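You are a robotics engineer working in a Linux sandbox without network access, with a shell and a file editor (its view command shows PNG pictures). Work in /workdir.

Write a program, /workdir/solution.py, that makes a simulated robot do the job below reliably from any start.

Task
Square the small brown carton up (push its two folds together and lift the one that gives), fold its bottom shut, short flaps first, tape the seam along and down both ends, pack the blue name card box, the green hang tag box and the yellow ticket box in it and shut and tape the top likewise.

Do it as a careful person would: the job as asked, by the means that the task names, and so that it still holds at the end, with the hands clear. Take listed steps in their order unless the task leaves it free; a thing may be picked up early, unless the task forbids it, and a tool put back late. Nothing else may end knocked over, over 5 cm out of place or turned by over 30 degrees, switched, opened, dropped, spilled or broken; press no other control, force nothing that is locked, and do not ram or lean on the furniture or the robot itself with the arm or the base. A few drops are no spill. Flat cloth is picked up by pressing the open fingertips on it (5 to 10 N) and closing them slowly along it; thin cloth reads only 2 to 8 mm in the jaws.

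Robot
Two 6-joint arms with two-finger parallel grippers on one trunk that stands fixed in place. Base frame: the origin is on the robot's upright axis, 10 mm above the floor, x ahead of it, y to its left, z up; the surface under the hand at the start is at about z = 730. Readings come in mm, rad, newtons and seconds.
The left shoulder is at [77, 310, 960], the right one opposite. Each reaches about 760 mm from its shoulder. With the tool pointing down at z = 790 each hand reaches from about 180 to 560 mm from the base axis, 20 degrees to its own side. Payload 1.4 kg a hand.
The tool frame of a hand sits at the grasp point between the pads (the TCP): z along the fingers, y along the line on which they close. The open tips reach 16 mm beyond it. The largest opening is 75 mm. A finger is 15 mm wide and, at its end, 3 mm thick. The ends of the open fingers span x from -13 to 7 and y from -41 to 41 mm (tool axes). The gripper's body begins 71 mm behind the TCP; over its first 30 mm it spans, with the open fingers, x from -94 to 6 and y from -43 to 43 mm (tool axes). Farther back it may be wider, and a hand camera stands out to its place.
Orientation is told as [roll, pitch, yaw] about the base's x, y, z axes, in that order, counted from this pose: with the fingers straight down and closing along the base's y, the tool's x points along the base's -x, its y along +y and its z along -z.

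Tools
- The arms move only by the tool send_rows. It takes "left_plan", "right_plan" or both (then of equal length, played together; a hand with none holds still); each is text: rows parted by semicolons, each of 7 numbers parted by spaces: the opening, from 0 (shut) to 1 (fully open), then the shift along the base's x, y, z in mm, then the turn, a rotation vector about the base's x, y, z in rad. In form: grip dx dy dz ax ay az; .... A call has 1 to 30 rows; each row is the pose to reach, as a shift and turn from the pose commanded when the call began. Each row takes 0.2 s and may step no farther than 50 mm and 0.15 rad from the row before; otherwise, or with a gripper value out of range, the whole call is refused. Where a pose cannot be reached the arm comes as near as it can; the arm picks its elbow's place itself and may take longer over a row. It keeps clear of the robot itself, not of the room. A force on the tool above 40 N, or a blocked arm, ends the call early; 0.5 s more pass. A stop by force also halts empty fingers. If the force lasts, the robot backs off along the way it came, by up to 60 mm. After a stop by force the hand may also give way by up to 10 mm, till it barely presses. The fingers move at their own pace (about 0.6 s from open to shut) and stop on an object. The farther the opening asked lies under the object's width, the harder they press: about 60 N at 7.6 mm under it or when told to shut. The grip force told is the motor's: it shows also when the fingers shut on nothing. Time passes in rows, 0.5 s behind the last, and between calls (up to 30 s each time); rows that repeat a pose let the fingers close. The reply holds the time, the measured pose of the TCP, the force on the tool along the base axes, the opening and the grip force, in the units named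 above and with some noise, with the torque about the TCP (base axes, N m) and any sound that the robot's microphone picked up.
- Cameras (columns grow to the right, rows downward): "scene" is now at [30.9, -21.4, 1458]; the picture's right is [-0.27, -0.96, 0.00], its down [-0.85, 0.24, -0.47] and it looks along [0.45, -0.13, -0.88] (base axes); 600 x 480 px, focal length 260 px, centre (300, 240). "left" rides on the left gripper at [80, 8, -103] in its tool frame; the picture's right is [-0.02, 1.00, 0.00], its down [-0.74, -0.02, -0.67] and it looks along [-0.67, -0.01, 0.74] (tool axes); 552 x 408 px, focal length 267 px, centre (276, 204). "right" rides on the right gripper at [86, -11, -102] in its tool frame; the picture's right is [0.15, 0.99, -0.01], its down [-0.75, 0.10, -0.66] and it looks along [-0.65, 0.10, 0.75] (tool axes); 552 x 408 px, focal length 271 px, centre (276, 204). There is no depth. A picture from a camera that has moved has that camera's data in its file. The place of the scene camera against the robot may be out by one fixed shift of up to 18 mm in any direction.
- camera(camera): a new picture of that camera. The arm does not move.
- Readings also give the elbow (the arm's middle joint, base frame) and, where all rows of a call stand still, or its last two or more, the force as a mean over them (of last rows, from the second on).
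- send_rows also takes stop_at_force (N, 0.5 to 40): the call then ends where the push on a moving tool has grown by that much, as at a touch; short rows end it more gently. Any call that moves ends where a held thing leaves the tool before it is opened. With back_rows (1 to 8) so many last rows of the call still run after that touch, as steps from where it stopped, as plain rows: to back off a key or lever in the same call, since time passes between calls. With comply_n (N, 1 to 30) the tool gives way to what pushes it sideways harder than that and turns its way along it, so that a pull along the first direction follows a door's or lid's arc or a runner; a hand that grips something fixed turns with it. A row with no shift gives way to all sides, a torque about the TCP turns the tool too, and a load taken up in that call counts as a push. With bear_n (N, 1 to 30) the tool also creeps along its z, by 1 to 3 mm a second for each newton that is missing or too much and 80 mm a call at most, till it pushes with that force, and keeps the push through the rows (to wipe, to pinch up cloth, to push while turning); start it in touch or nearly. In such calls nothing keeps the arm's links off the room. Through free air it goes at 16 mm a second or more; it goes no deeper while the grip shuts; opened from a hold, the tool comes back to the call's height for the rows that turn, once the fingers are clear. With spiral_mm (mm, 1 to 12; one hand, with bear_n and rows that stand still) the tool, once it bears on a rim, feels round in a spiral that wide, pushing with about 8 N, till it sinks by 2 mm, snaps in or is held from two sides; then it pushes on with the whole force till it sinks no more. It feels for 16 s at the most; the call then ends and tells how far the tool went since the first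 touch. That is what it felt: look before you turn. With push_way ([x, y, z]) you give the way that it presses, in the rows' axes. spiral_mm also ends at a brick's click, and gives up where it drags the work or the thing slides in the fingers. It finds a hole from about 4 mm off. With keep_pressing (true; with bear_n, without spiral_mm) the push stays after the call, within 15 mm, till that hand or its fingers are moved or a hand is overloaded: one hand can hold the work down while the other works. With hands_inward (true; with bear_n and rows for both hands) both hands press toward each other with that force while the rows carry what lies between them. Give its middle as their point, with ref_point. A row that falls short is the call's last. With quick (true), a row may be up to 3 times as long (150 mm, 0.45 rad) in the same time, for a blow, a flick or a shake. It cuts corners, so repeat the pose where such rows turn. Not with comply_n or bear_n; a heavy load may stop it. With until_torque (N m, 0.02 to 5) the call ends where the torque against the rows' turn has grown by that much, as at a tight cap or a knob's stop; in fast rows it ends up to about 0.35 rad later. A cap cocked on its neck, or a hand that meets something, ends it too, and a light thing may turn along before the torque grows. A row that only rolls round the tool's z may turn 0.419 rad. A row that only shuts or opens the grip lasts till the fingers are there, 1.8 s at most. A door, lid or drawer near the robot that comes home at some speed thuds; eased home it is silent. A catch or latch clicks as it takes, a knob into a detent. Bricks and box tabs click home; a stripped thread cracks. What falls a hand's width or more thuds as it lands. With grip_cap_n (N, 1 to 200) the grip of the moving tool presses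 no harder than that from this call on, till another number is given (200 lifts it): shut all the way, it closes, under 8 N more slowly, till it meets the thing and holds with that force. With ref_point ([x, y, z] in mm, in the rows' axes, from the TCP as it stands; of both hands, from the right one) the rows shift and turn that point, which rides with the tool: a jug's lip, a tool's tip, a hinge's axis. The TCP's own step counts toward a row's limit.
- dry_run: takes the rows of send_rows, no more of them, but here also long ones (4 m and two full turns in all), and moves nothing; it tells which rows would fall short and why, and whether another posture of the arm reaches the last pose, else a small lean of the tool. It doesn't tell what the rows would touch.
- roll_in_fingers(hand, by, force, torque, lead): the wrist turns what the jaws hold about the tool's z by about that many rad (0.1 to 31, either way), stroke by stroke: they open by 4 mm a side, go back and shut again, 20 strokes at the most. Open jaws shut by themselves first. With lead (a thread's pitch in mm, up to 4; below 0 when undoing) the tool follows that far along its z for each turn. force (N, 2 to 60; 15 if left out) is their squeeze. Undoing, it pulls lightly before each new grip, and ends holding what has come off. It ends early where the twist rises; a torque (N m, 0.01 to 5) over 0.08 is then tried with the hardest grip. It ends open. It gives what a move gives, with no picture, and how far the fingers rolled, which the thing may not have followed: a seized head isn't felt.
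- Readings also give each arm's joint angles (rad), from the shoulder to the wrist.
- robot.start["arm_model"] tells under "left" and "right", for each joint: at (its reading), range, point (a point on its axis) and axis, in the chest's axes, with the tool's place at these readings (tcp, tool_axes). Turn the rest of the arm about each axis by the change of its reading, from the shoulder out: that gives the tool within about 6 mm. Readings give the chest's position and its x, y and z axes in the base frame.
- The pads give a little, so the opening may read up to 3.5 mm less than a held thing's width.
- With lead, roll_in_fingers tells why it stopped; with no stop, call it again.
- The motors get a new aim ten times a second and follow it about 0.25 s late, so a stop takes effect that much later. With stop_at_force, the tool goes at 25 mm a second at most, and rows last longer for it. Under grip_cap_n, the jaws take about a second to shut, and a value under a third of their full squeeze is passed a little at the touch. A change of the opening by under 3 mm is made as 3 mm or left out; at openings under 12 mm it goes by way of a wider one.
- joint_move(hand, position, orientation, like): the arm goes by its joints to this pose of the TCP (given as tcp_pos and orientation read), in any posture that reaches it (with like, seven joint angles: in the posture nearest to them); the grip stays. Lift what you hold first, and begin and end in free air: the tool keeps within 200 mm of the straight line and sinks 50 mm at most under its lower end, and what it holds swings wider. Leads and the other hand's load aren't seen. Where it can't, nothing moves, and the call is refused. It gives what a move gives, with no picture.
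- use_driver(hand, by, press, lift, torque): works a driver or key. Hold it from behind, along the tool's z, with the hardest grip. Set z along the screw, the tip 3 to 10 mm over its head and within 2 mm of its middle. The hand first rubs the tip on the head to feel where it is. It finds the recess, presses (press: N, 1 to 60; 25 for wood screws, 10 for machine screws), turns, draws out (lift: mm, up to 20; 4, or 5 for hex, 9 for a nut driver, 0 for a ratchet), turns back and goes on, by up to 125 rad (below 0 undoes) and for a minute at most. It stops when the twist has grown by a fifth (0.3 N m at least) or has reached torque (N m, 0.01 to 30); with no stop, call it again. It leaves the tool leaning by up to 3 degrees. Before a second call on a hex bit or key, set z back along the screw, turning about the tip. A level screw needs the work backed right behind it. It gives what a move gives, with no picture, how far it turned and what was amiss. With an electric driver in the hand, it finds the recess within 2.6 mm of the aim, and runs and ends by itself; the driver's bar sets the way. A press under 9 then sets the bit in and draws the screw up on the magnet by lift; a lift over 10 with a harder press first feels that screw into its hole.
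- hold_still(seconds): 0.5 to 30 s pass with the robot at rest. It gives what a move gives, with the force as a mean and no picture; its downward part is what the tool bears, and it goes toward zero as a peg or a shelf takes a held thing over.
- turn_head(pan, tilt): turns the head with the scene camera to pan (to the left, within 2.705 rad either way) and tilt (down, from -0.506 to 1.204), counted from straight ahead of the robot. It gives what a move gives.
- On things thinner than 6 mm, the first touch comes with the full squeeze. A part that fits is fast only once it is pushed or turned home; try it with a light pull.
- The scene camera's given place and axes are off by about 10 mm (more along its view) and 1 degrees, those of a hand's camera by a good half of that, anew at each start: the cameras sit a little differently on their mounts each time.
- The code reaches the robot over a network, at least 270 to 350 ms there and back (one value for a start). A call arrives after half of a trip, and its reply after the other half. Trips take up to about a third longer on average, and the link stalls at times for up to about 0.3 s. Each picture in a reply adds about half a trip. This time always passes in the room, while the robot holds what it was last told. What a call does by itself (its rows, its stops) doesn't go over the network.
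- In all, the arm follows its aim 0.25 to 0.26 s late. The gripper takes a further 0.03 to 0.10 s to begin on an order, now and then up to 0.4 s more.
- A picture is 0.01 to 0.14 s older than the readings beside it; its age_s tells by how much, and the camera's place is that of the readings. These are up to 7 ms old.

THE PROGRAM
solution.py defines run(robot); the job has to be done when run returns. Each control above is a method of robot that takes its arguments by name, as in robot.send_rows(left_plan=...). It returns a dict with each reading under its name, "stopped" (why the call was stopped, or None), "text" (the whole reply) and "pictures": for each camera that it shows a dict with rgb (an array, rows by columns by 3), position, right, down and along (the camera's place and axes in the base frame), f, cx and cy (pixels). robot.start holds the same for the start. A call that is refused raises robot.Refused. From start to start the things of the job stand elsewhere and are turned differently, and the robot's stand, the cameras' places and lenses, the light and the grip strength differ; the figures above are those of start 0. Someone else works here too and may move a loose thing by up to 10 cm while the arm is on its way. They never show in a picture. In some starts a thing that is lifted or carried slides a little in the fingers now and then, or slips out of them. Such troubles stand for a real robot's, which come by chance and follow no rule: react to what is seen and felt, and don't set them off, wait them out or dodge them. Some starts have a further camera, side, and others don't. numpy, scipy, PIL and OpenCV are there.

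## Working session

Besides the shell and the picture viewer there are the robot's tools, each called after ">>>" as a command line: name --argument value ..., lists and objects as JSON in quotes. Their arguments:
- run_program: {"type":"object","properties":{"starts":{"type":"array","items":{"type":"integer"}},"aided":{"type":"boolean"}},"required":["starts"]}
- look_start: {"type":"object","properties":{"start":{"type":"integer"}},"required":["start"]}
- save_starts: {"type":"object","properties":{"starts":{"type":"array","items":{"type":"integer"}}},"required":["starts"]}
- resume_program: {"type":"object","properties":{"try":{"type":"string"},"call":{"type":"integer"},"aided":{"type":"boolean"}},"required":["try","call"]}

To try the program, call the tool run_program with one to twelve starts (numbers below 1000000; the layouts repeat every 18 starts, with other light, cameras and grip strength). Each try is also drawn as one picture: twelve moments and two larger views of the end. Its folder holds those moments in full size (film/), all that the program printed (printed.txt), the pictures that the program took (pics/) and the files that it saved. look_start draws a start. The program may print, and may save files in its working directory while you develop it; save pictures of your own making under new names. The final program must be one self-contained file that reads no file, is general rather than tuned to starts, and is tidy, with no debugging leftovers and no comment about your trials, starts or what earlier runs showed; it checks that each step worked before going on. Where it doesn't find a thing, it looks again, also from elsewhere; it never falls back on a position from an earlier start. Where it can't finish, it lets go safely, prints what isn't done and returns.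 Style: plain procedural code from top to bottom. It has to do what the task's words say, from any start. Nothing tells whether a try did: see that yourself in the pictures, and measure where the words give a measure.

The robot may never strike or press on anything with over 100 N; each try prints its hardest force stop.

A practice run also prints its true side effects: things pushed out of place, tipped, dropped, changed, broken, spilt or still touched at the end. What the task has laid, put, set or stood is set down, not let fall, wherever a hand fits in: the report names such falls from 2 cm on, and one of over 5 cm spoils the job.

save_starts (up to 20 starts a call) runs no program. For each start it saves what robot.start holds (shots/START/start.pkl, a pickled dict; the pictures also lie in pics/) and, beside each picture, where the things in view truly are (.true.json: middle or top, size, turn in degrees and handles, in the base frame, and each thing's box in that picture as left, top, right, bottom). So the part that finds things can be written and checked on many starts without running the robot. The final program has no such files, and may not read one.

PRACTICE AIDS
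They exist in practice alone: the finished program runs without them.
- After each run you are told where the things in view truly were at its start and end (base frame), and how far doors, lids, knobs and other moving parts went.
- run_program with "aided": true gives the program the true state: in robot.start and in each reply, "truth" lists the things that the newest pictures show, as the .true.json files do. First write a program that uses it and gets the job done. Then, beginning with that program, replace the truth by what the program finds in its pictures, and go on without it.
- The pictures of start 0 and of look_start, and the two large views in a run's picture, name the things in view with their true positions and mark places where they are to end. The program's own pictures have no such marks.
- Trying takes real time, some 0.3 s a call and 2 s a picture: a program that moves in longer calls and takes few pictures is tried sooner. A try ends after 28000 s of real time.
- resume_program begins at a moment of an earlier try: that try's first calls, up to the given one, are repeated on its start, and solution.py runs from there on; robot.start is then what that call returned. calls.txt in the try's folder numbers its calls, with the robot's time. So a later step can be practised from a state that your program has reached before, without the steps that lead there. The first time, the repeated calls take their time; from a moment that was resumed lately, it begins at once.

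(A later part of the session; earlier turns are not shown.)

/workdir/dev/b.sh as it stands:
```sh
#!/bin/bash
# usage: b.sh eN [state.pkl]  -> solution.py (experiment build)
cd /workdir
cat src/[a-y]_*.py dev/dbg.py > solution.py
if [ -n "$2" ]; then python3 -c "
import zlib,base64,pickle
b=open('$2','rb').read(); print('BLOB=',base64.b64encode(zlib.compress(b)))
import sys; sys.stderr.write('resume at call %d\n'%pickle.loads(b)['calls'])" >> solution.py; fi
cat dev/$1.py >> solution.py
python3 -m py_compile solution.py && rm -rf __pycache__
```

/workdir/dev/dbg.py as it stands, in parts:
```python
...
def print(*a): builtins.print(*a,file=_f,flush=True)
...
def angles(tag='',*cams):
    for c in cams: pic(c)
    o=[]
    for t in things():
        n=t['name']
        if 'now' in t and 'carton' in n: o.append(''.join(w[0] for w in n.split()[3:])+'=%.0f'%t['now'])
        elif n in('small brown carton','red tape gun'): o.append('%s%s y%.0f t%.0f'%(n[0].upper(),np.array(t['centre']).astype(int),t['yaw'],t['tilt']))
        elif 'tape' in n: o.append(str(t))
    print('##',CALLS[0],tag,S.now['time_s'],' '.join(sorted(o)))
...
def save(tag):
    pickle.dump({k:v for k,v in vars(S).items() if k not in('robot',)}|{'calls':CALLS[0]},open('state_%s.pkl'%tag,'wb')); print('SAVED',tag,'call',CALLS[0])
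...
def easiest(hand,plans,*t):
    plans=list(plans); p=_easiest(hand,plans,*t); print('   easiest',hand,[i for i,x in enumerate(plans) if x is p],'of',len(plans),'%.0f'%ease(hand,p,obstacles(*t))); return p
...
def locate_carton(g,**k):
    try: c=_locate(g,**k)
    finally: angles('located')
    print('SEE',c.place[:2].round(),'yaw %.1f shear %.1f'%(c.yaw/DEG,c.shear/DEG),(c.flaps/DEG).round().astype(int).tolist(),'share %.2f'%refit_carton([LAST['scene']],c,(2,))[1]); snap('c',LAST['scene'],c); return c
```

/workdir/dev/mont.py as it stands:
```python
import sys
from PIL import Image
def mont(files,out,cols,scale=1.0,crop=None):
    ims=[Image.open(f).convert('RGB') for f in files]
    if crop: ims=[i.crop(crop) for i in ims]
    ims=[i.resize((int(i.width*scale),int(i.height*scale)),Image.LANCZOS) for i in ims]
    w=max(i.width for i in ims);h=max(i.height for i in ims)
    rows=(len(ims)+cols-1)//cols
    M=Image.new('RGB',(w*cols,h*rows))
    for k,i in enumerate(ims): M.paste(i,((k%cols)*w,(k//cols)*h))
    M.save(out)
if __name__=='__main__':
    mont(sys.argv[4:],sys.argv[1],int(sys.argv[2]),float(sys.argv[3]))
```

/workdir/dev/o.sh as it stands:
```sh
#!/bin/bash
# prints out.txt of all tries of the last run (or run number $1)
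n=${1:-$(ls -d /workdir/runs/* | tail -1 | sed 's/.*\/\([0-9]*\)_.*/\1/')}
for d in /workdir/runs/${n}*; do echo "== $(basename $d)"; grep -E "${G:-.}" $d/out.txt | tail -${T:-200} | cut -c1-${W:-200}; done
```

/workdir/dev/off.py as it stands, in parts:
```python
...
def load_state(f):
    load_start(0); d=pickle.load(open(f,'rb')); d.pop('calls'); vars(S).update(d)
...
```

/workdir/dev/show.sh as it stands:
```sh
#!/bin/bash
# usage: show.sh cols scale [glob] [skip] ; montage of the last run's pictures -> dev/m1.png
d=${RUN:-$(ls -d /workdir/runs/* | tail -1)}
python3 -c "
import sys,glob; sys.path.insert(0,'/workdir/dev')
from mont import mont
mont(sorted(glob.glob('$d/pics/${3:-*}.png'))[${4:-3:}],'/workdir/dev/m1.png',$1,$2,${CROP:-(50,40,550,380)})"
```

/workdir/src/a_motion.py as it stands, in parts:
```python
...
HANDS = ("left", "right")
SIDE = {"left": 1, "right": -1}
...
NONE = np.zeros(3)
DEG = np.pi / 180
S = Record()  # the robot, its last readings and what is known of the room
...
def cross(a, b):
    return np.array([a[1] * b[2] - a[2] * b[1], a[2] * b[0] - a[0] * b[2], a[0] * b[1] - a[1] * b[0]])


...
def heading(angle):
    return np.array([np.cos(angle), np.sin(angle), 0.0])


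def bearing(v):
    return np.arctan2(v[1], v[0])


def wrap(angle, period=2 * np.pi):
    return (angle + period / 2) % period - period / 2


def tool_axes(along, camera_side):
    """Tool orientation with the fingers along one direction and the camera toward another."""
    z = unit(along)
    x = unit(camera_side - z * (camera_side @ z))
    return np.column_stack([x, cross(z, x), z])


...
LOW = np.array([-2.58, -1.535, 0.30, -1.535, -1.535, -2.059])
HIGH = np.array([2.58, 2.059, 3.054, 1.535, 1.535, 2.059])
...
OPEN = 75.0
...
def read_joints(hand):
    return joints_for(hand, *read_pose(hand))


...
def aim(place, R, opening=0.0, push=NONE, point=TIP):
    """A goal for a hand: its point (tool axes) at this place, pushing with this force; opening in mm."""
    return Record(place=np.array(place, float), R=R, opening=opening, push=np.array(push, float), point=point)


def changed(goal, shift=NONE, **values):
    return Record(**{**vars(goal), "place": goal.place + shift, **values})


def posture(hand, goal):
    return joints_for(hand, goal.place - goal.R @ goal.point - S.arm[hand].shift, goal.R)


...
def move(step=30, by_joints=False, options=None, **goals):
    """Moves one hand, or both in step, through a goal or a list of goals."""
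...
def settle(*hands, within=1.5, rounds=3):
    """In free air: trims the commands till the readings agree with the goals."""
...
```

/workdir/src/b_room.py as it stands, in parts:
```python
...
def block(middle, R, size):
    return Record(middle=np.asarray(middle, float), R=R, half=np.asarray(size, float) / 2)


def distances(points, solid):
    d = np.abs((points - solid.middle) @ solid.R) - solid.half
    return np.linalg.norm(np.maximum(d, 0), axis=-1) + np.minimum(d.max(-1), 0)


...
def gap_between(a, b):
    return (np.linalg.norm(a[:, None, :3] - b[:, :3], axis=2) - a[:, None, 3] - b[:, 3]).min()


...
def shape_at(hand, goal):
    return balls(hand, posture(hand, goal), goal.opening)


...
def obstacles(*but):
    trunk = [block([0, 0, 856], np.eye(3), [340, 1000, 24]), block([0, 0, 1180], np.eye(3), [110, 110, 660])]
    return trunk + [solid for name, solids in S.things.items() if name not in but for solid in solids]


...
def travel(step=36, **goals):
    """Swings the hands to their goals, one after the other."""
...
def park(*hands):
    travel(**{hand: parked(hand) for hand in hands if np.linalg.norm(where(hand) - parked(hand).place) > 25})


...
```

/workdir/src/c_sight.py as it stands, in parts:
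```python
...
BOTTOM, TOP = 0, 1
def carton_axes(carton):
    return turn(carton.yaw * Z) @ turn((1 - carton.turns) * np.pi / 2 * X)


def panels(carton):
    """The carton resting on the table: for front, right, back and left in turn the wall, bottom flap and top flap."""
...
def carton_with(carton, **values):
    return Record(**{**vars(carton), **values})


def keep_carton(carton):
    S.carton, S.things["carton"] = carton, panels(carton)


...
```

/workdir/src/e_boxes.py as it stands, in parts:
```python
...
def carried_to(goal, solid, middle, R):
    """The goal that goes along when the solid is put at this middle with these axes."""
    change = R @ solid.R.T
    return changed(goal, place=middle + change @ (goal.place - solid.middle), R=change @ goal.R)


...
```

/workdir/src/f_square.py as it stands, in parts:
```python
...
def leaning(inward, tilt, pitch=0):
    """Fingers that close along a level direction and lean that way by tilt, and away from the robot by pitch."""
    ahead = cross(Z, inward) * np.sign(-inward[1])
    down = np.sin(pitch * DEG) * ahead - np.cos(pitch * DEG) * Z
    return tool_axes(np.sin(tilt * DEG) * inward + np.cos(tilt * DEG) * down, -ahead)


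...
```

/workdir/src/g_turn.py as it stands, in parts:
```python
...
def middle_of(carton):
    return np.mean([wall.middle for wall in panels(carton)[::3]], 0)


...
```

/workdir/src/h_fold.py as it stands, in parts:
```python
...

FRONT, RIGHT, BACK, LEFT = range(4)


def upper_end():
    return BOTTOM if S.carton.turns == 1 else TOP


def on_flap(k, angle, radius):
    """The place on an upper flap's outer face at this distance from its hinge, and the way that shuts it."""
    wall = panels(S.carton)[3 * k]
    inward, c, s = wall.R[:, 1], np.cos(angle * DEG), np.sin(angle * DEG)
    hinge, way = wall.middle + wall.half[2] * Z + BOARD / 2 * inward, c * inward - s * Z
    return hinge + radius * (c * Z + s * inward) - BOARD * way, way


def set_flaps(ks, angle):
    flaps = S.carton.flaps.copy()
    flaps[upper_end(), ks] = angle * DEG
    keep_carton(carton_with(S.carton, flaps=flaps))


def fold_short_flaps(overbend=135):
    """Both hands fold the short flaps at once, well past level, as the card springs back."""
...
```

```bash
cd /workdir && cat > dev/s2.py <<'EOF'
import sys; sys.path.insert(0,'dev')
exec(open('dev/off.py').read())
load_state('runs/027_start23/state_sq.pkl')
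for place in ([420,-70],):
  place=np.r_[place,0.]
  c=carton_with(S.carton,place=place,yaw=bearing(place)-np.pi/2,shear=np.pi/2)
  u=heading(c.yaw); ahead=cross(Z,u)
  stages=[carton_with(c,turns=t) for t in np.linspace(0,1,3)]
  poses=[(middle_of(s),carton_axes(s)) for s in stages]; body=block(*poses[0],NONE)
  flap=panels(c)[3*BACK+1]
  for hand in HANDS:
    inward=SIDE[hand]*u; o=[]
    for phi in (10,35,60):
      for flip in (1,-1):
        g=aim(flap.middle-10*ahead-30*inward,tool_axes(np.cos(phi*DEG)*ahead+np.sin(phi*DEG)*inward,-flip*inward),30,point=NONE)
        path=[carried_to(g,body,*p) for p in poses]
        print(hand,phi,flip,*[(posture(hand,x)/DEG).round().astype(int) for x in path])
print(LOW/DEG,HIGH/DEG)
EOF
python3 dev/s2.py
```

```text
left 10 1 [-73  49 137 -96  53  90] [-56  18  96  25  23  56] [-41  66 -23  94  -9  58]
left 10 -1 [ -61   49  152 -111   42  -90] [ -45    8  112   16   15 -115] [ -32   66    0   95   -9 -113]
left 35 1 [ -64   49  151 -109   19   90] [-47   8 114   4  -6  64] [-34  66   5  84 -32  61]
left 35 -1 [ -45   49  154 -113    0  -90] [ -34    9  120   -3  -16 -108] [ -26   55   46   68  -33 -110]
left 60 1 [ -48   49  155 -114  -22   90] [-36   8 123 -14 -38  66] [-27  48  56  47 -56  57]
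left 60 -1 [ -32   48  145 -103  -38  -90] [ -26   21  120  -19  -47 -107] [ -22   50   69   39  -58 -115]
right 10 1 [  67   52  147 -109  -67  -90] [ 45   5 114  23 -28 -49] [ 25  52  39  83   8 -55]
right 10 -1 [  57   60  163 -132  -57   90] [ 33  -7 130  15 -20 121] [ 16  38  68  70   9 115]
right 35 1 [  60   58  161 -129  -35  -90] [ 36  -8 132   1   0 -60] [ 17  35  72  56  31 -59]
right 35 -1 [  36   66  167 -143  -10   90] [ 19  -7 141  -7  13 110] [  8  32  88  49  33 111]
right 60 1 [  40   66  167 -143   10  -90] [ 21  -9 143 -19  34 -64] [  9  28  93  30  55 -56]
right 60 -1 [  16   58  161 -129   34   90] [  9   7 142 -28  46 108] [  3  34 102  23  58 115]
[-147.82  -87.95   17.19  -87.95  -87.95 -117.97] [147.82 117.97 174.98  87.95  87.95 117.97]
```

```bash
cd /workdir && cp src/g_turn.py dev/old_turn.py && cat > src/g_turn.py <<'EOF'

# ---------------------------------------------------------------- standing the carton up and turning it over

FRONT, RIGHT, BACK, LEFT = range(4)
FLAP_GRIP = 25


def middle_of(carton):
    return np.mean([wall.middle for wall in panels(carton)[::3]], 0)


def with_flaps(carton, end, ks, angle):
    flaps = carton.flaps.copy()
    flaps[end, ks] = angle * DEG
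    return carton_with(carton, flaps=flaps)


def pinch(hand, carton, end, k, slant):
    """The hand holding a long flap by its faces, the fingers slanting in from the hand's own side."""
    flap = panels(carton)[3 * k + 1 + end]
    out, inward = flap.R[:, 2], SIDE[hand] * heading(carton.yaw)
    return aim(flap.middle + 14 * out - 20 * inward, tool_axes(np.sin(slant) * inward - np.cos(slant) * out, -inward), point=NONE)


def stand_up(place, yaw):
    """Takes the lying carton by the upper flap that faces the robot and stands it on its far end."""
    carton = S.carton
    end, k = (BOTTOM, BACK) if carton.turns == 0 else (TOP, FRONT)
    stages = [with_flaps(carton_with(carton, place=carton.place + part * (place - carton.place),
                                     yaw=carton.yaw + part * wrap(yaw - carton.yaw), turns=carton.turns + part),
                         end, k, np.interp(part, [0, 0.4, 1], [-24, 0, 6])) for part in np.linspace(0, 1, 7)]
    path = easiest("right", ([changed(pinch("right", stage, end, k, slant * DEG), 4 * Z) for stage in stages]
                             for slant in (25, 35, 15, 45)), "carton")
    mouth = carton_axes(carton)[:, 2] * (1 if end == BOTTOM else -1)
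    travel(right=changed(path[0], 65 * mouth - 14 * Z, opening=OPEN))
    settle("right", within=3)
    move(10, right=changed(path[0], -14 * Z, opening=OPEN)); angles('in','scene')
    move(options=dict(grip_cap_n=FLAP_GRIP), right=[changed(path[0], -down * Z) for down in (12, 9, 6, 3, 0, 0, 0)]); angles('shut','scene')
    move(15, right=path[1:4]); angles('half','scene')
    move(15, right=path[4:] + [changed(path[-1], -5 * Z)]); angles('up','scene')
    move(15, right=[changed(path[-1], up * Z, opening=50) for up in (-5, -5, -5, 65)])
    keep_carton(with_flaps(stages[-1], end, k, 0))
    locate_carton([S.carton, carton], shear=0.15)
EOF
python3 - <<'EOF'
s=open('src/h_fold.py').read()
s=s.replace('FRONT, RIGHT, BACK, LEFT = range(4)\n\n\n','')
s=s.replace('''    flaps = S.carton.flaps.copy()
    flaps[upper_end(), ks] = angle * DEG
    keep_carton(carton_with(S.carton, flaps=flaps))''','''    keep_carton(with_flaps(S.carton, upper_end(), ks, angle))''')
open('src/h_fold.py','w').write(s)
s=open('dev/dbg.py').read()
s=s.replace("elif n in('small brown carton','red tape gun')","elif n=='small brown carton' or (n=='red tape gun' and t['tilt']>2)").replace("if 'now' in t and 'carton' in n: o.append(","if 'now' in t and 'carton' in n:\n            if abs(t['now'])>1.5 and n[-9:] not in('back wall','ight wall'): o.append(").replace("+'=%.0f'%t['now'])\n","+'=%.0f'%t['now'])\n            elif n.endswith('back wall'): o.append('sh=%.0f'%(180-t['now']))\n")
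open('dev/dbg.py','w').write(s)
EOF
cat > dev/e9.py <<'EOF'
def main(robot):
    VERB[0]=1; stand_up(S.work.place,S.work.yaw); save('up')
    fold_short_flaps(); park(*HANDS); angles('after','scene'); save('short')
EOF
dev/b.sh e9 runs/027_start23/state_sq.pkl
```

```text
resume at call 123
```

>>> resume_program --try "027_start23" --call 123 --aided true

```text
start 23: the program ran to its end; ended at 361 s after 4 calls; force stops 0; side effects: none; picture: runs/028_start23/film.png
truly, at the start (base frame, mm): small brown carton middle [422.0, -135.0, 738.0], turned -49.0 degrees; blue name card box middle [534.0, 209.0, 753.0], turned 8.0 degrees; small brown carton inside top [392.0, -161.0, 810.0], turned -49.0 degrees; green hang tag box middle [350.0, 74.0, 753.0], turned -4.0 degrees; yellow ticket box middle [378.0, 202.0, 753.0], turned 178.0 degrees; small brown carton left bottom flap middle [337.0, -155.0, 744.0], turned to 0.0 degrees (shut 90.0, open 0.0); small brown carton left wall middle [396.0, -105.0, 744.0], turned to 2.0 degrees (shut 90.0, open 0.0); small brown carton front bottom flap middle [360.0, -188.0, 738.0], turned to 0.0 degrees (shut 90.0, open 0.0); small brown carton left top flap middle [454.0, -54.0, 744.0], turned to 0.0 degrees (shut 90.0, open 0.0); small brown carton front top flap middle [483.0, -82.0, 738.0], turned to 0.0 degrees (shut 90.0, open 0.0); small brown carton back bottom flap middle [451.0, -294.0, 747.0], turned to 0.0 degrees (shut 90.0, open 0.0); small brown carton back wall middle [513.0, -241.0, 747.0], turned to 178.0 degrees (shut 90.0, open 0.0); small brown carton back top flap middle [575.0, -188.0, 747.0], turned to 0.0 degrees (shut 90.0, open 0.0)
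truly, at the end (base frame, mm): small brown carton middle [412.0, -60.0, 738.0], turned -95.0 degrees; blue name card box middle [564.0, 226.0, 753.0], turned -8.0 degrees; small brown carton inside top [372.0, -57.0, 810.0], turned -95.0 degrees; green hang tag box middle [359.0, 359.0, 753.0], turned 11.0 degrees; yellow ticket box middle [418.0, 250.0, 753.0], turned 173.0 degrees; small brown carton back bottom flap middle [330.0, -56.0, 881.0], turned to 0.4 degrees (shut 90.0, open 0.0); small brown carton right bottom flap middle [324.0, -166.0, 810.0], turned to 0.0 degrees (shut 90.0, open 0.0); small brown carton back wall middle [411.0, -63.0, 882.0], turned to 91.3 degrees (shut 90.0, open 0.0); small brown carton front bottom flap middle [331.0, -53.0, 738.0], turned to 0.1 degrees (shut 90.0, open 0.0); small brown carton left bottom flap middle [345.0, 57.0, 810.0], turned to 0.0 degrees (shut 90.0, open 0.0); small brown carton left wall middle [422.0, 49.0, 810.0], turned to 88.7 degrees (shut 90.0, open 0.0); small brown carton back top flap middle [492.0, -71.0, 882.0], turned to 0.0 degrees (shut 90.0, open 0.0); small brown carton left top flap middle [499.0, 42.0, 810.0], turned to 0.0 degrees (shut 90.0, open 0.0); small brown carton front top flap middle [493.0, -68.0, 738.0], turned to 0.0 degrees (shut 90.0, open 0.0)
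truly, parts that move: small brown carton left bottom flap turns from 90 (shut) to 0 (open) degrees: 0 at the start, 0 to 0 on the way, 0 at the end; small brown carton left wall turns from 90 (shut) to 0 (open) degrees: 2 at the start, 2 to 135 on the way, 88.7 at the end; small brown carton front bottom flap turns from 90 (shut) to 0 (open) degrees: 0 at the start, 0 to 0.1 on the way, 0.1 at the end; small brown carton left top flap turns from 90 (shut) to 0 (open) degrees: 0 at the start, 0 to 0 on the way, 0 at the end; small brown carton front top flap turns from 90 (shut) to 0 (open) degrees: 0 at the start, 0 to 0 on the way, 0 at the end; small brown carton back bottom flap turns from 90 (shut) to 0 (open) degrees: 0 at the start, 0 to 0.5 on the way, 0.4 at the end; small brown carton back wall turns from 90 (shut) to 0 (open) degrees: 178 at the start, 45 to 178 on the way, 91.3 at the end; small brown carton back top flap turns from 90 (shut) to 0 (open) degrees: 0 at the start, 0 to 0 on the way, 0 at the end
```

```bash
cd /workdir && W=170 dev/o.sh; CROP='(130,90,470,330)' dev/show.sh 4 1.1 '*scene' 1:
```

```text
== 028_start23
   easiest right [0] of 4 17
NOTE 125 None ["right hand out of reach, approached as far as the arm can: row 5 (row 5: the arm would meet the robot's body; short by 7.0 mm and 0.035 rad)"]
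   125 r [262. -70. 890.] err [5.9 1.2 5.9] F [-0. -2.  2.]
NOTE 126 None ["right hand out of reach, approached as far as the arm can: row 1 (row 1: the arm would meet the robot's body; short by 11.0 mm and 0.035 rad)"]
   126 r [262. -70. 890.] err [5.8 1.1 5.7] F [ 1. -0.  0.]
NOTE 127 None ["right hand out of reach, approached as far as the arm can: row 1 (row 1: the arm would meet the robot's body; short by 12.0 mm and 0.017 rad)"]
   127 r [262. -70. 890.] err [5.8 1.1 5.7] F [ 0. -0.  1.]
  File "solution.py", line 1387, in main
    VERB[0]=1; stand_up(S.work.place,S.work.yaw); save('up')
               ~~~~~~~~^^^^^^^^^^^^^^^^^^^^^^^^^
  File "solution.py", line 1262, in stand_up
    travel(right=changed(path[0], 65 * mouth - 14 * Z, opening=OPEN))
    ~~~~~~^^^^^^^^^^^^^^^^^^^^^^^^^^^^^^^^^^^^^^^^^^^^^^^^^^^^^^^^^^^
  File "solution.py", line 397, in travel
    raise Failed(f"the {hand} arm is held up on its way")
<run_path>.Failed: the right arm is held up on its way
SAVED crash call 127Traceback (most recent call last):
  File "<string>", line 4, in <module>
    mont(sorted(glob.glob('/workdir/runs/028_start23/pics/*scene.png'))[1:],'/workdir/dev/m1.png',4,1.1,(130,90,470,330))
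    ~~~~^^^^^^^^^^^^^^^^^^^^^^^^^^^^^^^^^^^^^^^^^^^^^^^^^^^^^^^^^^^^^^^^^^^^^^^^^^^^^^^^^^^^^^^^^^^^^^^^^^^^^^^^^^^^^^^^^
  File "/workdir/dev/mont.py", line 7, in mont
    w=max(i.width for i in ims);h=max(i.height for i in ims)
ValueError: max() iterable argument is empty
```

View /workdir/dev/m1.png

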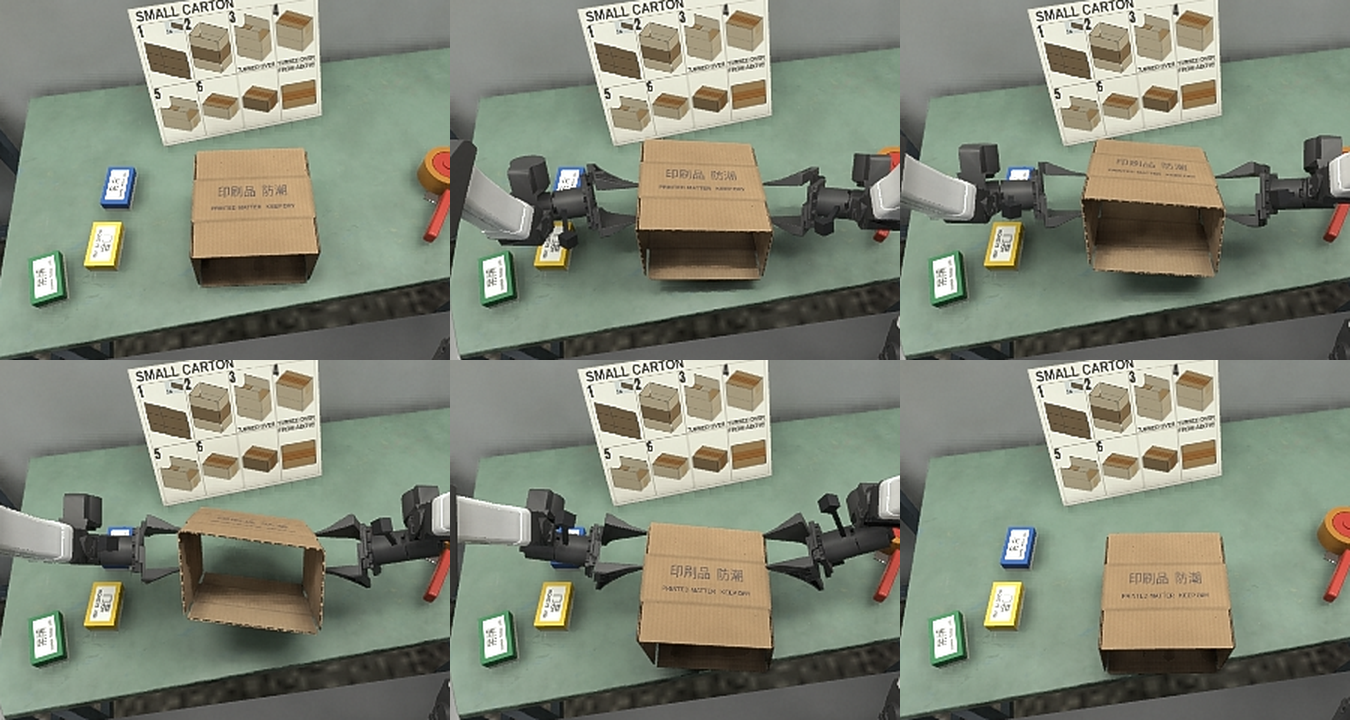

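```bash
cd /workdir && python3 - <<'EOF'
s=open('src/g_turn.py').read()
a=s.index('    path = easiest("right"'); b=s.index('    settle("right"')
s=s[:a]+'''    plans = ([changed(pinch("right", stage, end, k, slant * DEG), 4 * Z) for stage in stages] for slant in (35, 45, 25, 55))
    before, *path = easiest("right", ([changed(plan[0], -55 * plan[0].R[:, 2] - 14 * Z, opening=OPEN), *plan] for plan in plans),
                            "carton")
    travel(right=before)
'''+s[b:]
open('src/g_turn.py','w').write(s)
import sys; sys.path.insert(0,'dev')
exec(open('dev/off.py').read())
load_state('runs/028_start23/state_crash.pkl')
sh=shape_at('right',S.arm['right'].goal); print(S.arm['right'].shift,read_joints('right')/DEG)
for o in obstacles(*S.things): d=distances(sh[:-8,:3],o)-sh[:-8,3]; print(d.argmin(),d.min(),sh[d.argmin()])
print(gap_between(sh[:-16],sh[-8:]))
EOF
dev/b.sh e9 runs/027_start23/state_sq.pkl; sed -i 's/^mont(sorted/import os; os.system("rm -f \/workdir\/dev\/m1.png"); mont(sorted/; s/os.system("rm -f \/workdir\/dev\/m1.png")/os.system('"'"'rm -f \/workdir\/dev\/m1.png'"'"')/' dev/show.sh
```

```text
[-8.63  0.15  8.55] [ 74.86   6.62 160.31 -40.51 -48.15 -54.58]
8 5.209734133241827 [191.72 -41.33 880.8   20.  ]
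18 19.580582876582376 [ 94.56 -89.64 970.16  33.  ]
106.8930705373113resume at call 123
```

>>> resume_program --try "027_start23" --call 123 --aided true

```text
start 23: the program ran to its end; ended at 426 s after 29 calls; force stops 0; side effects: none; picture: runs/029_start23/film.png
truly, at the start (base frame, mm): small brown carton middle [422.0, -135.0, 738.0], turned -49.0 degrees; blue name card box middle [534.0, 209.0, 753.0], turned 8.0 degrees; small brown carton inside top [392.0, -161.0, 810.0], turned -49.0 degrees; green hang tag box middle [350.0, 74.0, 753.0], turned -4.0 degrees; yellow ticket box middle [378.0, 202.0, 753.0], turned 178.0 degrees; small brown carton left bottom flap middle [337.0, -155.0, 744.0], turned to 0.0 degrees (shut 90.0, open 0.0); small brown carton left wall middle [396.0, -105.0, 744.0], turned to 2.0 degrees (shut 90.0, open 0.0); small brown carton front bottom flap middle [360.0, -188.0, 738.0], turned to 0.0 degrees (shut 90.0, open 0.0); small brown carton left top flap middle [454.0, -54.0, 744.0], turned to 0.0 degrees (shut 90.0, open 0.0); small brown carton front top flap middle [483.0, -82.0, 738.0], turned to 0.0 degrees (shut 90.0, open 0.0); small brown carton back bottom flap middle [451.0, -294.0, 747.0], turned to 0.0 degrees (shut 90.0, open 0.0); small brown carton back wall middle [513.0, -241.0, 747.0], turned to 178.0 degrees (shut 90.0, open 0.0); small brown carton back top flap middle [575.0, -188.0, 747.0], turned to 0.0 degrees (shut 90.0, open 0.0)
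truly, at the end (base frame, mm): small brown carton middle [489.0, -110.0, 853.0], turned -84.0 degrees; blue name card box middle [564.0, 226.0, 753.0], turned -8.0 degrees; small brown carton inside top [560.0, -103.0, 892.0], turned -84.0 degrees; green hang tag box middle [359.0, 359.0, 753.0], turned 11.0 degrees; yellow ticket box middle [418.0, 250.0, 753.0], turned 173.0 degrees; red tape gun middle [467.0, -510.0, 765.0], turned -39.0 degrees
truly, parts that move: small brown carton left bottom flap turns from 90 (shut) to 0 (open) degrees: 0 at the start, 0 to 42.5 on the way, 20.5 at the end; small brown carton left wall turns from 90 (shut) to 0 (open) degrees: 2 at the start, 2 to 85 on the way, 84.9 at the end; small brown carton front bottom flap turns from 90 (shut) to 0 (open) degrees: 0 at the start, -7.4 to 0.2 on the way, -1.5 at the end; small brown carton left top flap turns from 90 (shut) to 0 (open) degrees: 0 at the start, 0 to 0 on the way, 0 at the end; small brown carton front top flap turns from 90 (shut) to 0 (open) degrees: 0 at the start, -8 to 12.1 on the way, -0.3 at the end; small brown carton back bottom flap turns from 90 (shut) to 0 (open) degrees: 0 at the start, -11 to 2.7 on the way, -1.4 at the end; small brown carton back wall turns from 90 (shut) to 0 (open) degrees: 178 at the start, 91.3 to 178 on the way, 95.1 at the end; small brown carton back top flap turns from 90 (shut) to 0 (open) degrees: 0 at the start, 0 to 0 on the way, 0 at the end
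```

```bash
cd /workdir && W=170 dev/o.sh; CROP='(130,90,470,330)' dev/show.sh 4 1.1 '*scene' 1:
```

```text
== 029_start23
   easiest right [2] of 4 10
   125 r [279. -95. 910.] err [2.  1.1 3.4] F [-0. -1.  1.]
   126 r [279. -95. 910.] err [ 0.5  0.8 -0.3] F [-1.  0.  0.]
   127 r [327. -76. 890.] err [-2.1 -0.9 -3.7] F [-2. -1.  2.]
## 128 in 363.6 sh=89
   129 r [327. -76. 904.] err [-1.8  0.5 -3.2] F [ 1.  0. -1.]
## 130 shut 366.4 sh=89
   131 r [400. -87. 989.] err [-0.1  0.6 -1.9] F [-2. -1. -1.]
## 132 half 371.6 S[384 -45 807] y-100 t38 bbf=-4 ftf=3 lw=83 sh=83
   133 r [ 482. -104.  944.] err [39.2 -1.6 35.6] F [ 1. -2.  7.]
## 134 up 376.4 S[416 -48 843] y-100 t73 bbf=3 ftf=12 lw=82 sh=82
   135 r [ 482. -104. 1014.] err [ 2.2 -3.1 -5.1] F [-2. -2. -3.]
   136 r [ 248. -483. 1039.] err [ 1.1  1.3 -0.8] F [ 2. -1.  1.]
## 137 located 385.8 S[486 -60 853] y-100 t90 {'name': 'red tape gun', 'centre': [467.0, -510.0, 765.0], 'size': [307.0, 125.0, 58.0], 'yaw': -39.0, 'tilt': 0, 'foot_top_
SEE [562. -89.] yaw -99.8 shear 78.9 [[0, 0, 0, 0], [0, 0, 0, 0]] share 0.58
SAVED up call 137
   easiest left [3] of 4 37
   easiest right [1] of 4 33
   138 l [586.  48. 942.] err [ 0.4  1.3 -3.4] F [-5.  1. -1.]
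   139 r [ 537. -226.  942.] err [ 0.1 -0.3 -1.3] F [-2. -0. -0.]
   140 l [573.  -0. 938.] err [ 5.2 14.4 -4.2] F [3. 5. 4.]
   140 r [ 551. -178.  938.] err [  1.4 -15.8  -5.7] F [-5. -5.  1.]
## 141 short 398.2 S[492 -66 853] y-97 t90 lbf=14 lw=76 rbf=13 sh=76 {'name': 'red tape gun', 'centre': [467.0, -510.0, 765.0], 'size': [307.0, 125.0, 58.0], 'yaw': -39.0
   142 l [564. -25. 910.] err [17.9 22.3 14.9] F [-2.  6.  9.]
   142 r [ 560. -153.  910.] err [  5.5 -29.   14.7] F [-4. -7.  7.]
## 143 short 401.6 S[502 -68 853] y-96 t90 bbf=-7 fbf=-7 ftf=-4 lbf=37 rbf=37 sh=76 {'name': 'red tape gun', 'centre': [467.0, -510.0, 765.0], 'size': [307.0, 125.0, 58.0
   144 l [563. -27. 884.] err [33.3 17.7 35.4] F [ 2.  4. 10.]
   144 r [ 561. -151.  884.] err [ 19.6 -29.2  31.4] F [-1. -7. 15.]
## 145 short 404.2 S[514 -74 852] y-96 t91 bbf=-11 fbf=-7 ftf=-8 lbf=42 rbf=51 sh=78 {'name': 'red tape gun', 'centre': [467.0, -510.0, 765.0], 'size': [307.0, 125.0, 58.
   146 l [567. -17. 860.] err [39.5 32.7 29.9] F [2. 5. 9.]
   146 r [ 557. -161.  860.] err [ 24.2 -19.9  52.2] F [-2. -4. 15.]
## 147 short 406.8 S[514 -77 852] y-96 t92 bbf=-11 ftf=-5 lbf=21 lw=80 rbf=55 sh=80 {'name': 'red tape gun', 'centre': [467.0, -510.0, 765.0], 'size': [307.0, 125.0, 58.0
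LIMIT 149 left [ 2.07  1.02 -0.06  0.35  1.38  1.52]
   149 l [562. -27. 997.] err [ -7.8   6.2 -27.7] F [-3.  2. -1.]
LIMIT 149 right [ 2.4   1.03 -0.1  -0.01  1.29  1.65]
   149 r [ 561. -151.  997.] err [ -6.9  -2.3 -17.2] F [ 0.  0. -1.]
LIMIT 150 left [1.84 1.08 0.01 0.35 1.4  1.55]
   150 l [ 264.  482. 1026.] err [-2.2 -2.9 -0.4] F [0. 2. 1.]
LIMIT 151 right [ 1.83  1.12 -0.01  0.01  1.31  1.68]
   151 r [ 248. -483. 1039.] err [ 1.3 -1.8 -2.9] F [-0. -0. -0.]
## 152 after 425.5 S[ 489 -110  853] y-84 t90 {'name': 'red tape gun', 'centre': [467.0, -510.0, 765.0], 'size': [307.0, 125.0, 58.0], 'yaw': -39.0, 'tilt': 0, 'foot_top_
SAVED short call 152
```

View /workdir/dev/m1.png

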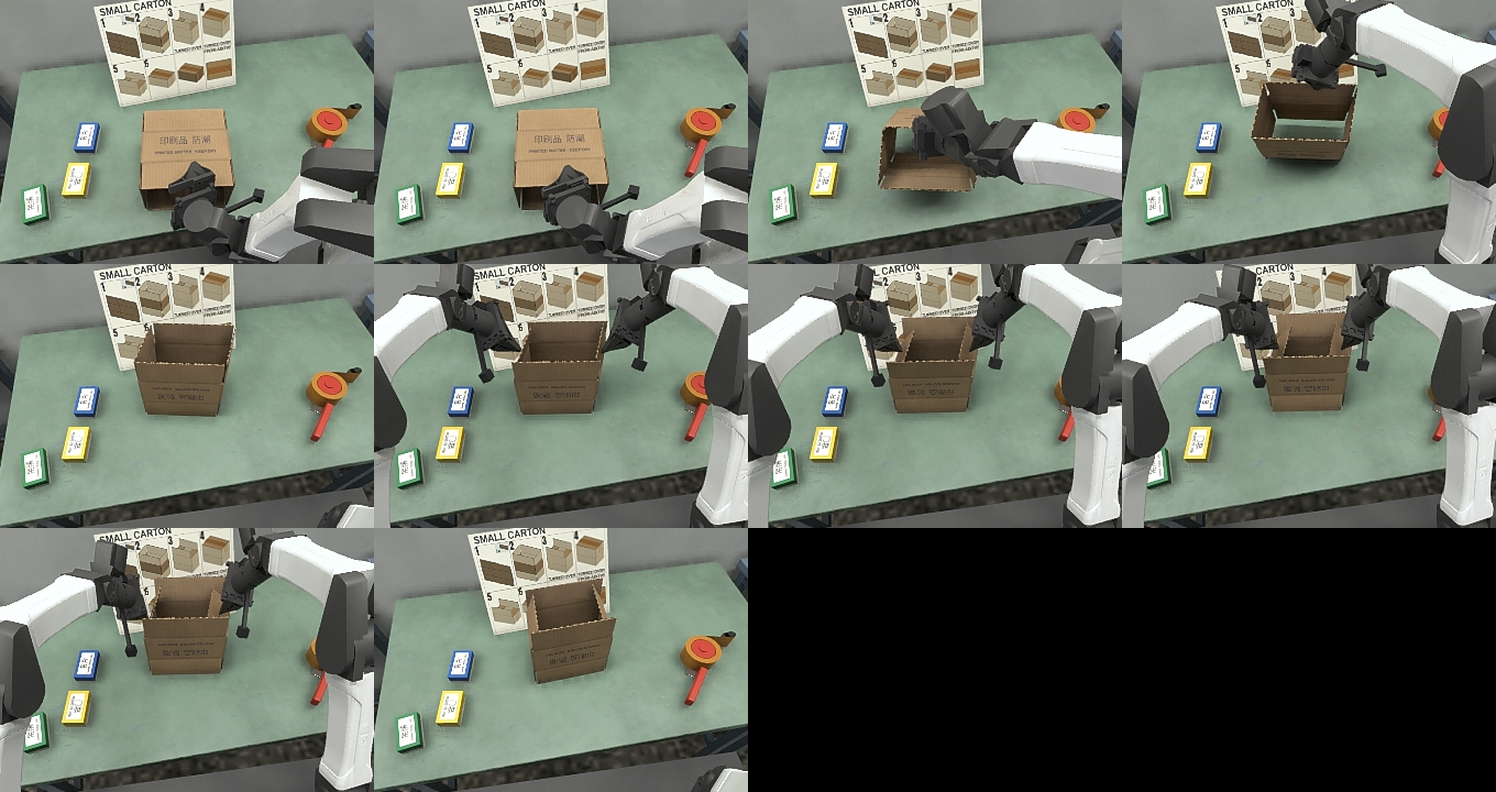

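```bash
cd /workdir && python3 - <<'EOF'
s=open('src/g_turn.py').read()
s=s.replace('''    move(15, right=path[1:4]); angles('half','scene')
    move(15, right=path[4:] + [changed(path[-1], -5 * Z)]); angles('up','scene')
''','''    move(20, right=[changed(goal, 35 * Z) for goal in path[1:]]); angles('air','scene')
    move(8, right=changed(path[-1], -4 * Z)); angles('up','scene')
''').replace("; angles('in','scene')","").replace("; angles('shut','scene')","").replace("(-5, -5, -5, 65)","(-4, -4, -4, 55)")
open('src/g_turn.py','w').write(s)
s=open('dev/dbg.py').read()
s=s.replace("elif 'tape' in n:","elif 'tape' in n and 'gun' not in n:")
open('dev/dbg.py','w').write(s)
EOF
cat > dev/e9.py <<'EOF'
def main(robot):
    VERB[0]=0; stand_up(S.work.place,S.work.yaw); save('up'); VERB[0]=1
    u = heading(S.carton.yaw)
    def pusher(hand, angle, pitch, force):
        place, way = on_flap(LEFT if hand == "left" else RIGHT, angle, 55)
        R=leaning(SIDE[hand] * u, np.interp(angle, [0, 90], [50, 30]), pitch)
        return aim(place - way, tool_axes(R[:,2],-SIDE[hand]*u), push=force * way)
    A = [0, 15, 30, 45, 60, 75, 90, 105, 120, 135]
    paths = {hand: easiest(hand, ([pusher(hand, a, pitch, min(4, a / 10)) for a in A] for pitch in (0,8,15)), "carton") for hand in HANDS}
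    travel(**{hand: changed(paths[hand][0], -SIDE[hand] * 25 * u) for hand in HANDS})
    settle(*HANDS, within=3)
    for a,b in ((0,3),(3,5),(5,7),(7,9),(9,10)):
        move(6, **{hand: paths[hand][a:b] for hand in HANDS}); angles('short%d'%A[b-1],'scene')
    VERB[0]=0
    move(10, **{hand: [changed(goal, push=NONE) for goal in paths[hand][:-5:-1]] + [changed(paths[hand][6], 70 * Z-SIDE[hand]*50*u, push=NONE)] for hand in HANDS})
    angles('off','scene'); set_flaps([LEFT, RIGHT], 70)
    locate_carton([S.carton],shear=0.1,flaps=[[.2]*4,[0]*4]); save('short')
EOF
dev/b.sh e9 runs/027_start22/state_sq.pkl
```

```text
resume at call 91
```

>>> resume_program --try "027_start22" --call 91 --aided true

```text
start 22: the program ran to its end; ended at 320 s after 30 calls; force stops 0; side effects: none; picture: runs/030_start22/film.png
truly, at the start (base frame, mm): small brown carton middle [332.0, -135.0, 739.0], turned -93.0 degrees; blue name card box middle [216.0, 116.0, 753.0], turned -56.0 degrees; small brown carton inside top [293.0, -133.0, 810.0], turned -93.0 degrees; green hang tag box middle [467.0, 127.0, 753.0], turned -155.0 degrees; yellow ticket box middle [349.0, 198.0, 753.0], turned 151.0 degrees; small brown carton left bottom flap middle [257.0, -91.0, 745.0], turned to 0.0 degrees (shut 90.0, open 0.0); small brown carton front bottom flap middle [251.0, -131.0, 739.0], turned to 0.0 degrees (shut 90.0, open 0.0); small brown carton left wall middle [334.0, -95.0, 745.0], turned to 2.0 degrees (shut 90.0, open 0.0); small brown carton left top flap middle [412.0, -100.0, 745.0], turned to 0.0 degrees (shut 90.0, open 0.0); small brown carton front top flap middle [413.0, -140.0, 739.0], turned to 0.0 degrees (shut 90.0, open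 0.0); small brown carton back bottom flap middle [243.0, -270.0, 747.0], turned to 0.0 degrees (shut 90.0, open 0.0); small brown carton back wall middle [324.0, -275.0, 747.0], turned to 178.0 degrees (shut 90.0, open 0.0); small brown carton back top flap middle [405.0, -280.0, 747.0], turned to 0.0 degrees (shut 90.0, open 0.0)
truly, at the end (base frame, mm): small brown carton middle [391.0, 59.0, 853.0], turned -75.0 degrees; blue name card box middle [216.0, 116.0, 753.0], turned -56.0 degrees; small brown carton inside top [460.0, 78.0, 893.0], turned -75.0 degrees; green hang tag box middle [502.0, 238.0, 753.0], turned 173.0 degrees; yellow ticket box middle [358.0, 264.0, 753.0], turned 174.0 degrees; red tape gun middle [333.0, -542.0, 766.0], turned 7.0 degrees; small brown carton left bottom flap middle [426.0, 134.0, 931.0], turned to 1.4 degrees (shut 90.0, open 0.0); small brown carton left wall middle [426.0, 134.0, 853.0], turned to 46.4 degrees (shut 90.0, open 0.0); small brown carton front bottom flap middle [390.0, 59.0, 935.0], turned to -0.7 degrees (shut 90.0, open 0.0)
truly, parts that move: small brown carton left bottom flap turns from 90 (shut) to 0 (open) degrees: 0 at the start, 0 to 3.6 on the way, 1.4 at the end; small brown carton front bottom flap turns from 90 (shut) to 0 (open) degrees: 0 at the start, -1.1 to 0 on the way, -0.7 at the end; small brown carton left wall turns from 90 (shut) to 0 (open) degrees: 2 at the start, 2 to 135 on the way, 46.4 at the end; small brown carton left top flap turns from 90 (shut) to 0 (open) degrees: 0 at the start, 0 to 0 on the way, 0 at the end; small brown carton front top flap turns from 90 (shut) to 0 (open) degrees: 0 at the start, -2 to 1.4 on the way, -0.3 at the end; small brown carton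 back bottom flap turns from 90 (shut) to 0 (open) degrees: 0 at the start, -1.9 to 7.5 on the way, -0.6 at the end; small brown carton back wall turns from 90 (shut) to 0 (open) degrees: 178 at the start, 45 to 178 on the way, 133.6 at the end; small brown carton back top flap turns from 90 (shut) to 0 (open) degrees: 0 at the start, -1.4 to 0 on the way, -0.4 at the end
```

```bash
cd /workdir && W=170 dev/o.sh; CROP='(150,100,450,330)' dev/show.sh 4 1.1 '*scene' 2:
```

```text
== 030_start22
   easiest right [2] of 4 6
## 98 air 261.2 S[364 -22 856] y-100 t83 lw=81 sh=81
## 100 up 263.9 S[358 -16 853] y-99 t90 bbf=8 lw=82 sh=82
## 103 located 273.3 S[356 -15 853] y-99 t90
SEE [435.  -6.] yaw -99.5 shear 109.7 [[0, 0, 0, 0], [0, 0, 0, 0]] share 0.60
SAVED up call 103
   easiest left [0] of 3 21
   easiest right [0] of 3 37
   105 l [457. 131. 953.] err [-1.9 -0.2 -1.2] F [-3.  0.  0.]
   106 r [ 413. -144.  953.] err [-2.1 -1.4 -1.5] F [ 2. -1.  1.]
   107 l [457.  79. 948.] err [ 3.  -4.6 -2.1] F [-2.  1. -0.]
   107 r [413. -91. 948.] err [-8.3  4.5 -5.2] F [-2. -2. -1.]
## 108 short30 291.7 S[361  24 853] y-73 t90 lbf=4 lw=47 rbf=3 sh=47
   109 l [461.  58. 930.] err [ 2.  -0.7 -3.2] F [-2.  2.  0.]
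   109 r [409. -70. 930.] err [-6.2 -0.1 -5.1] F [-3. -4.  2.]
## 110 short60 294.2 S[375  44 853] y-76 t90 lbf=2 lw=32 sh=32
   111 l [463.  48. 903.] err [ 0.7 12.3  0.2] F [-1.  4.  4.]
   111 r [407. -60. 903.] err [ 1.2 -9.6  0.9] F [-2. -3.  3.]
## 112 short90 296.7 S[390  56 853] y-77 t90 ftf=-2 lbf=2 lw=20 rbf=2 sh=20
   113 l [462.  53. 875.] err [-0.3 12.7  8.5] F [ 3.  2. 10.]
   113 r [408. -66. 875.] err [12.2 -7.2  7.8] F [-2. -3.  5.]
## 114 short120 299.3 S[403  63 853] y-77 t90 ftf=-2 lbf=2 lw=10 sh=10
   115 l [461.  61. 863.] err [ 1.8 12.4 12.4] F [ 5. -0.  8.]
   115 r [409. -73. 863.] err [10.9 -9.3  7.7] F [-1. -2.  8.]
## 116 short135 301.1 S[405  64 853] y-76 t90 bbf=-2 ftf=-2 lbf=2 lw=9 sh=9
## 118 off 306.2 S[382  57 853] y-74 t83 lw=45 sh=45
## 121 located 319.2 S[391  59 853] y-75 t90 lw=46
  File "solution.py", line 1402, in main
    locate_carton([S.carton],shear=0.1,flaps=[[.2]*4,[0]*4]); save('short')
    ~~~~~~~~~~~~~^^^^^^^^^^^^^^^^^^^^^^^^^^^^^^^^^^^^^^^^^^^
  File "solution.py", line 1382, in locate_carton
    try: c=_locate(g,**k)
           ~~~~~~~^^^^^^^
  File "solution.py", line 986, in locate_carton
    raise Failed("the carton is not as it should be")
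<run_path>.Failed: the carton is not as it should be
SAVED crash call 121
```

View /workdir/dev/m1.png

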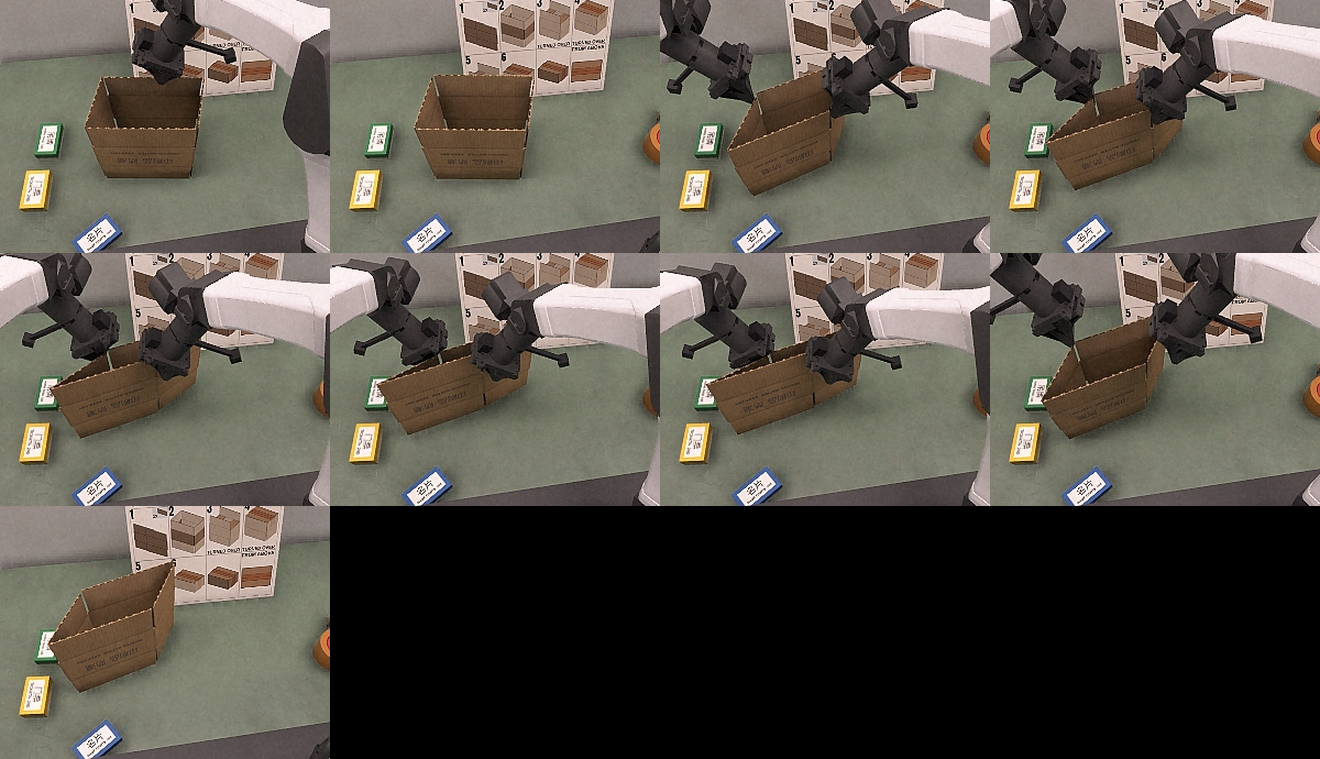

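```bash
cd /workdir && python3 dev/mont.py dev/m1.png 3 1.2 runs/027_start22/see_091_c.png runs/030_start22/see_103_c.png runs/029_start23/see_137_c.png; grep '## 91' runs/027_start22/out.txt; cat runs/030_start22/pics/*scene.json | head -c 600
```

```text
## 91 located 239.1 R[ 333 -542  766] y7 t0 S[407 -79 739] y-98 t0 bbf=0 bw=98 rbf=-0 rtf=-0
{"position": [35.7, -12.5, 1460.5], "right": [-0.1507, -0.9886, 0.0], "down": [-0.8587, 0.1309, -0.4955], "along": [0.4899, -0.0747, -0.8686], "f": 274.0, "cx": 300.0, "cy": 240.0, "age_s": 0.092}{"position": [35.8, -12.5, 1460.5], "right": [-0.1506, -0.9886, 0.0], "down": [-0.8587, 0.1309, -0.4955], "along": [0.4899, -0.0746, -0.8686], "f": 274.0, "cx": 300.0, "cy": 240.0, "age_s": 0.07}{"position": [35.7, -12.4, 1460.5], "right": [-0.1507, -0.9886, 0.0], "down": [-0.8586, 0.1308, -0.4956], "along": [0.4899, -0.0747, -0.8686], "f": 274.0, "cx": 300.0, "cy": 240.0, "age_s": 0.079}{"position": 
```

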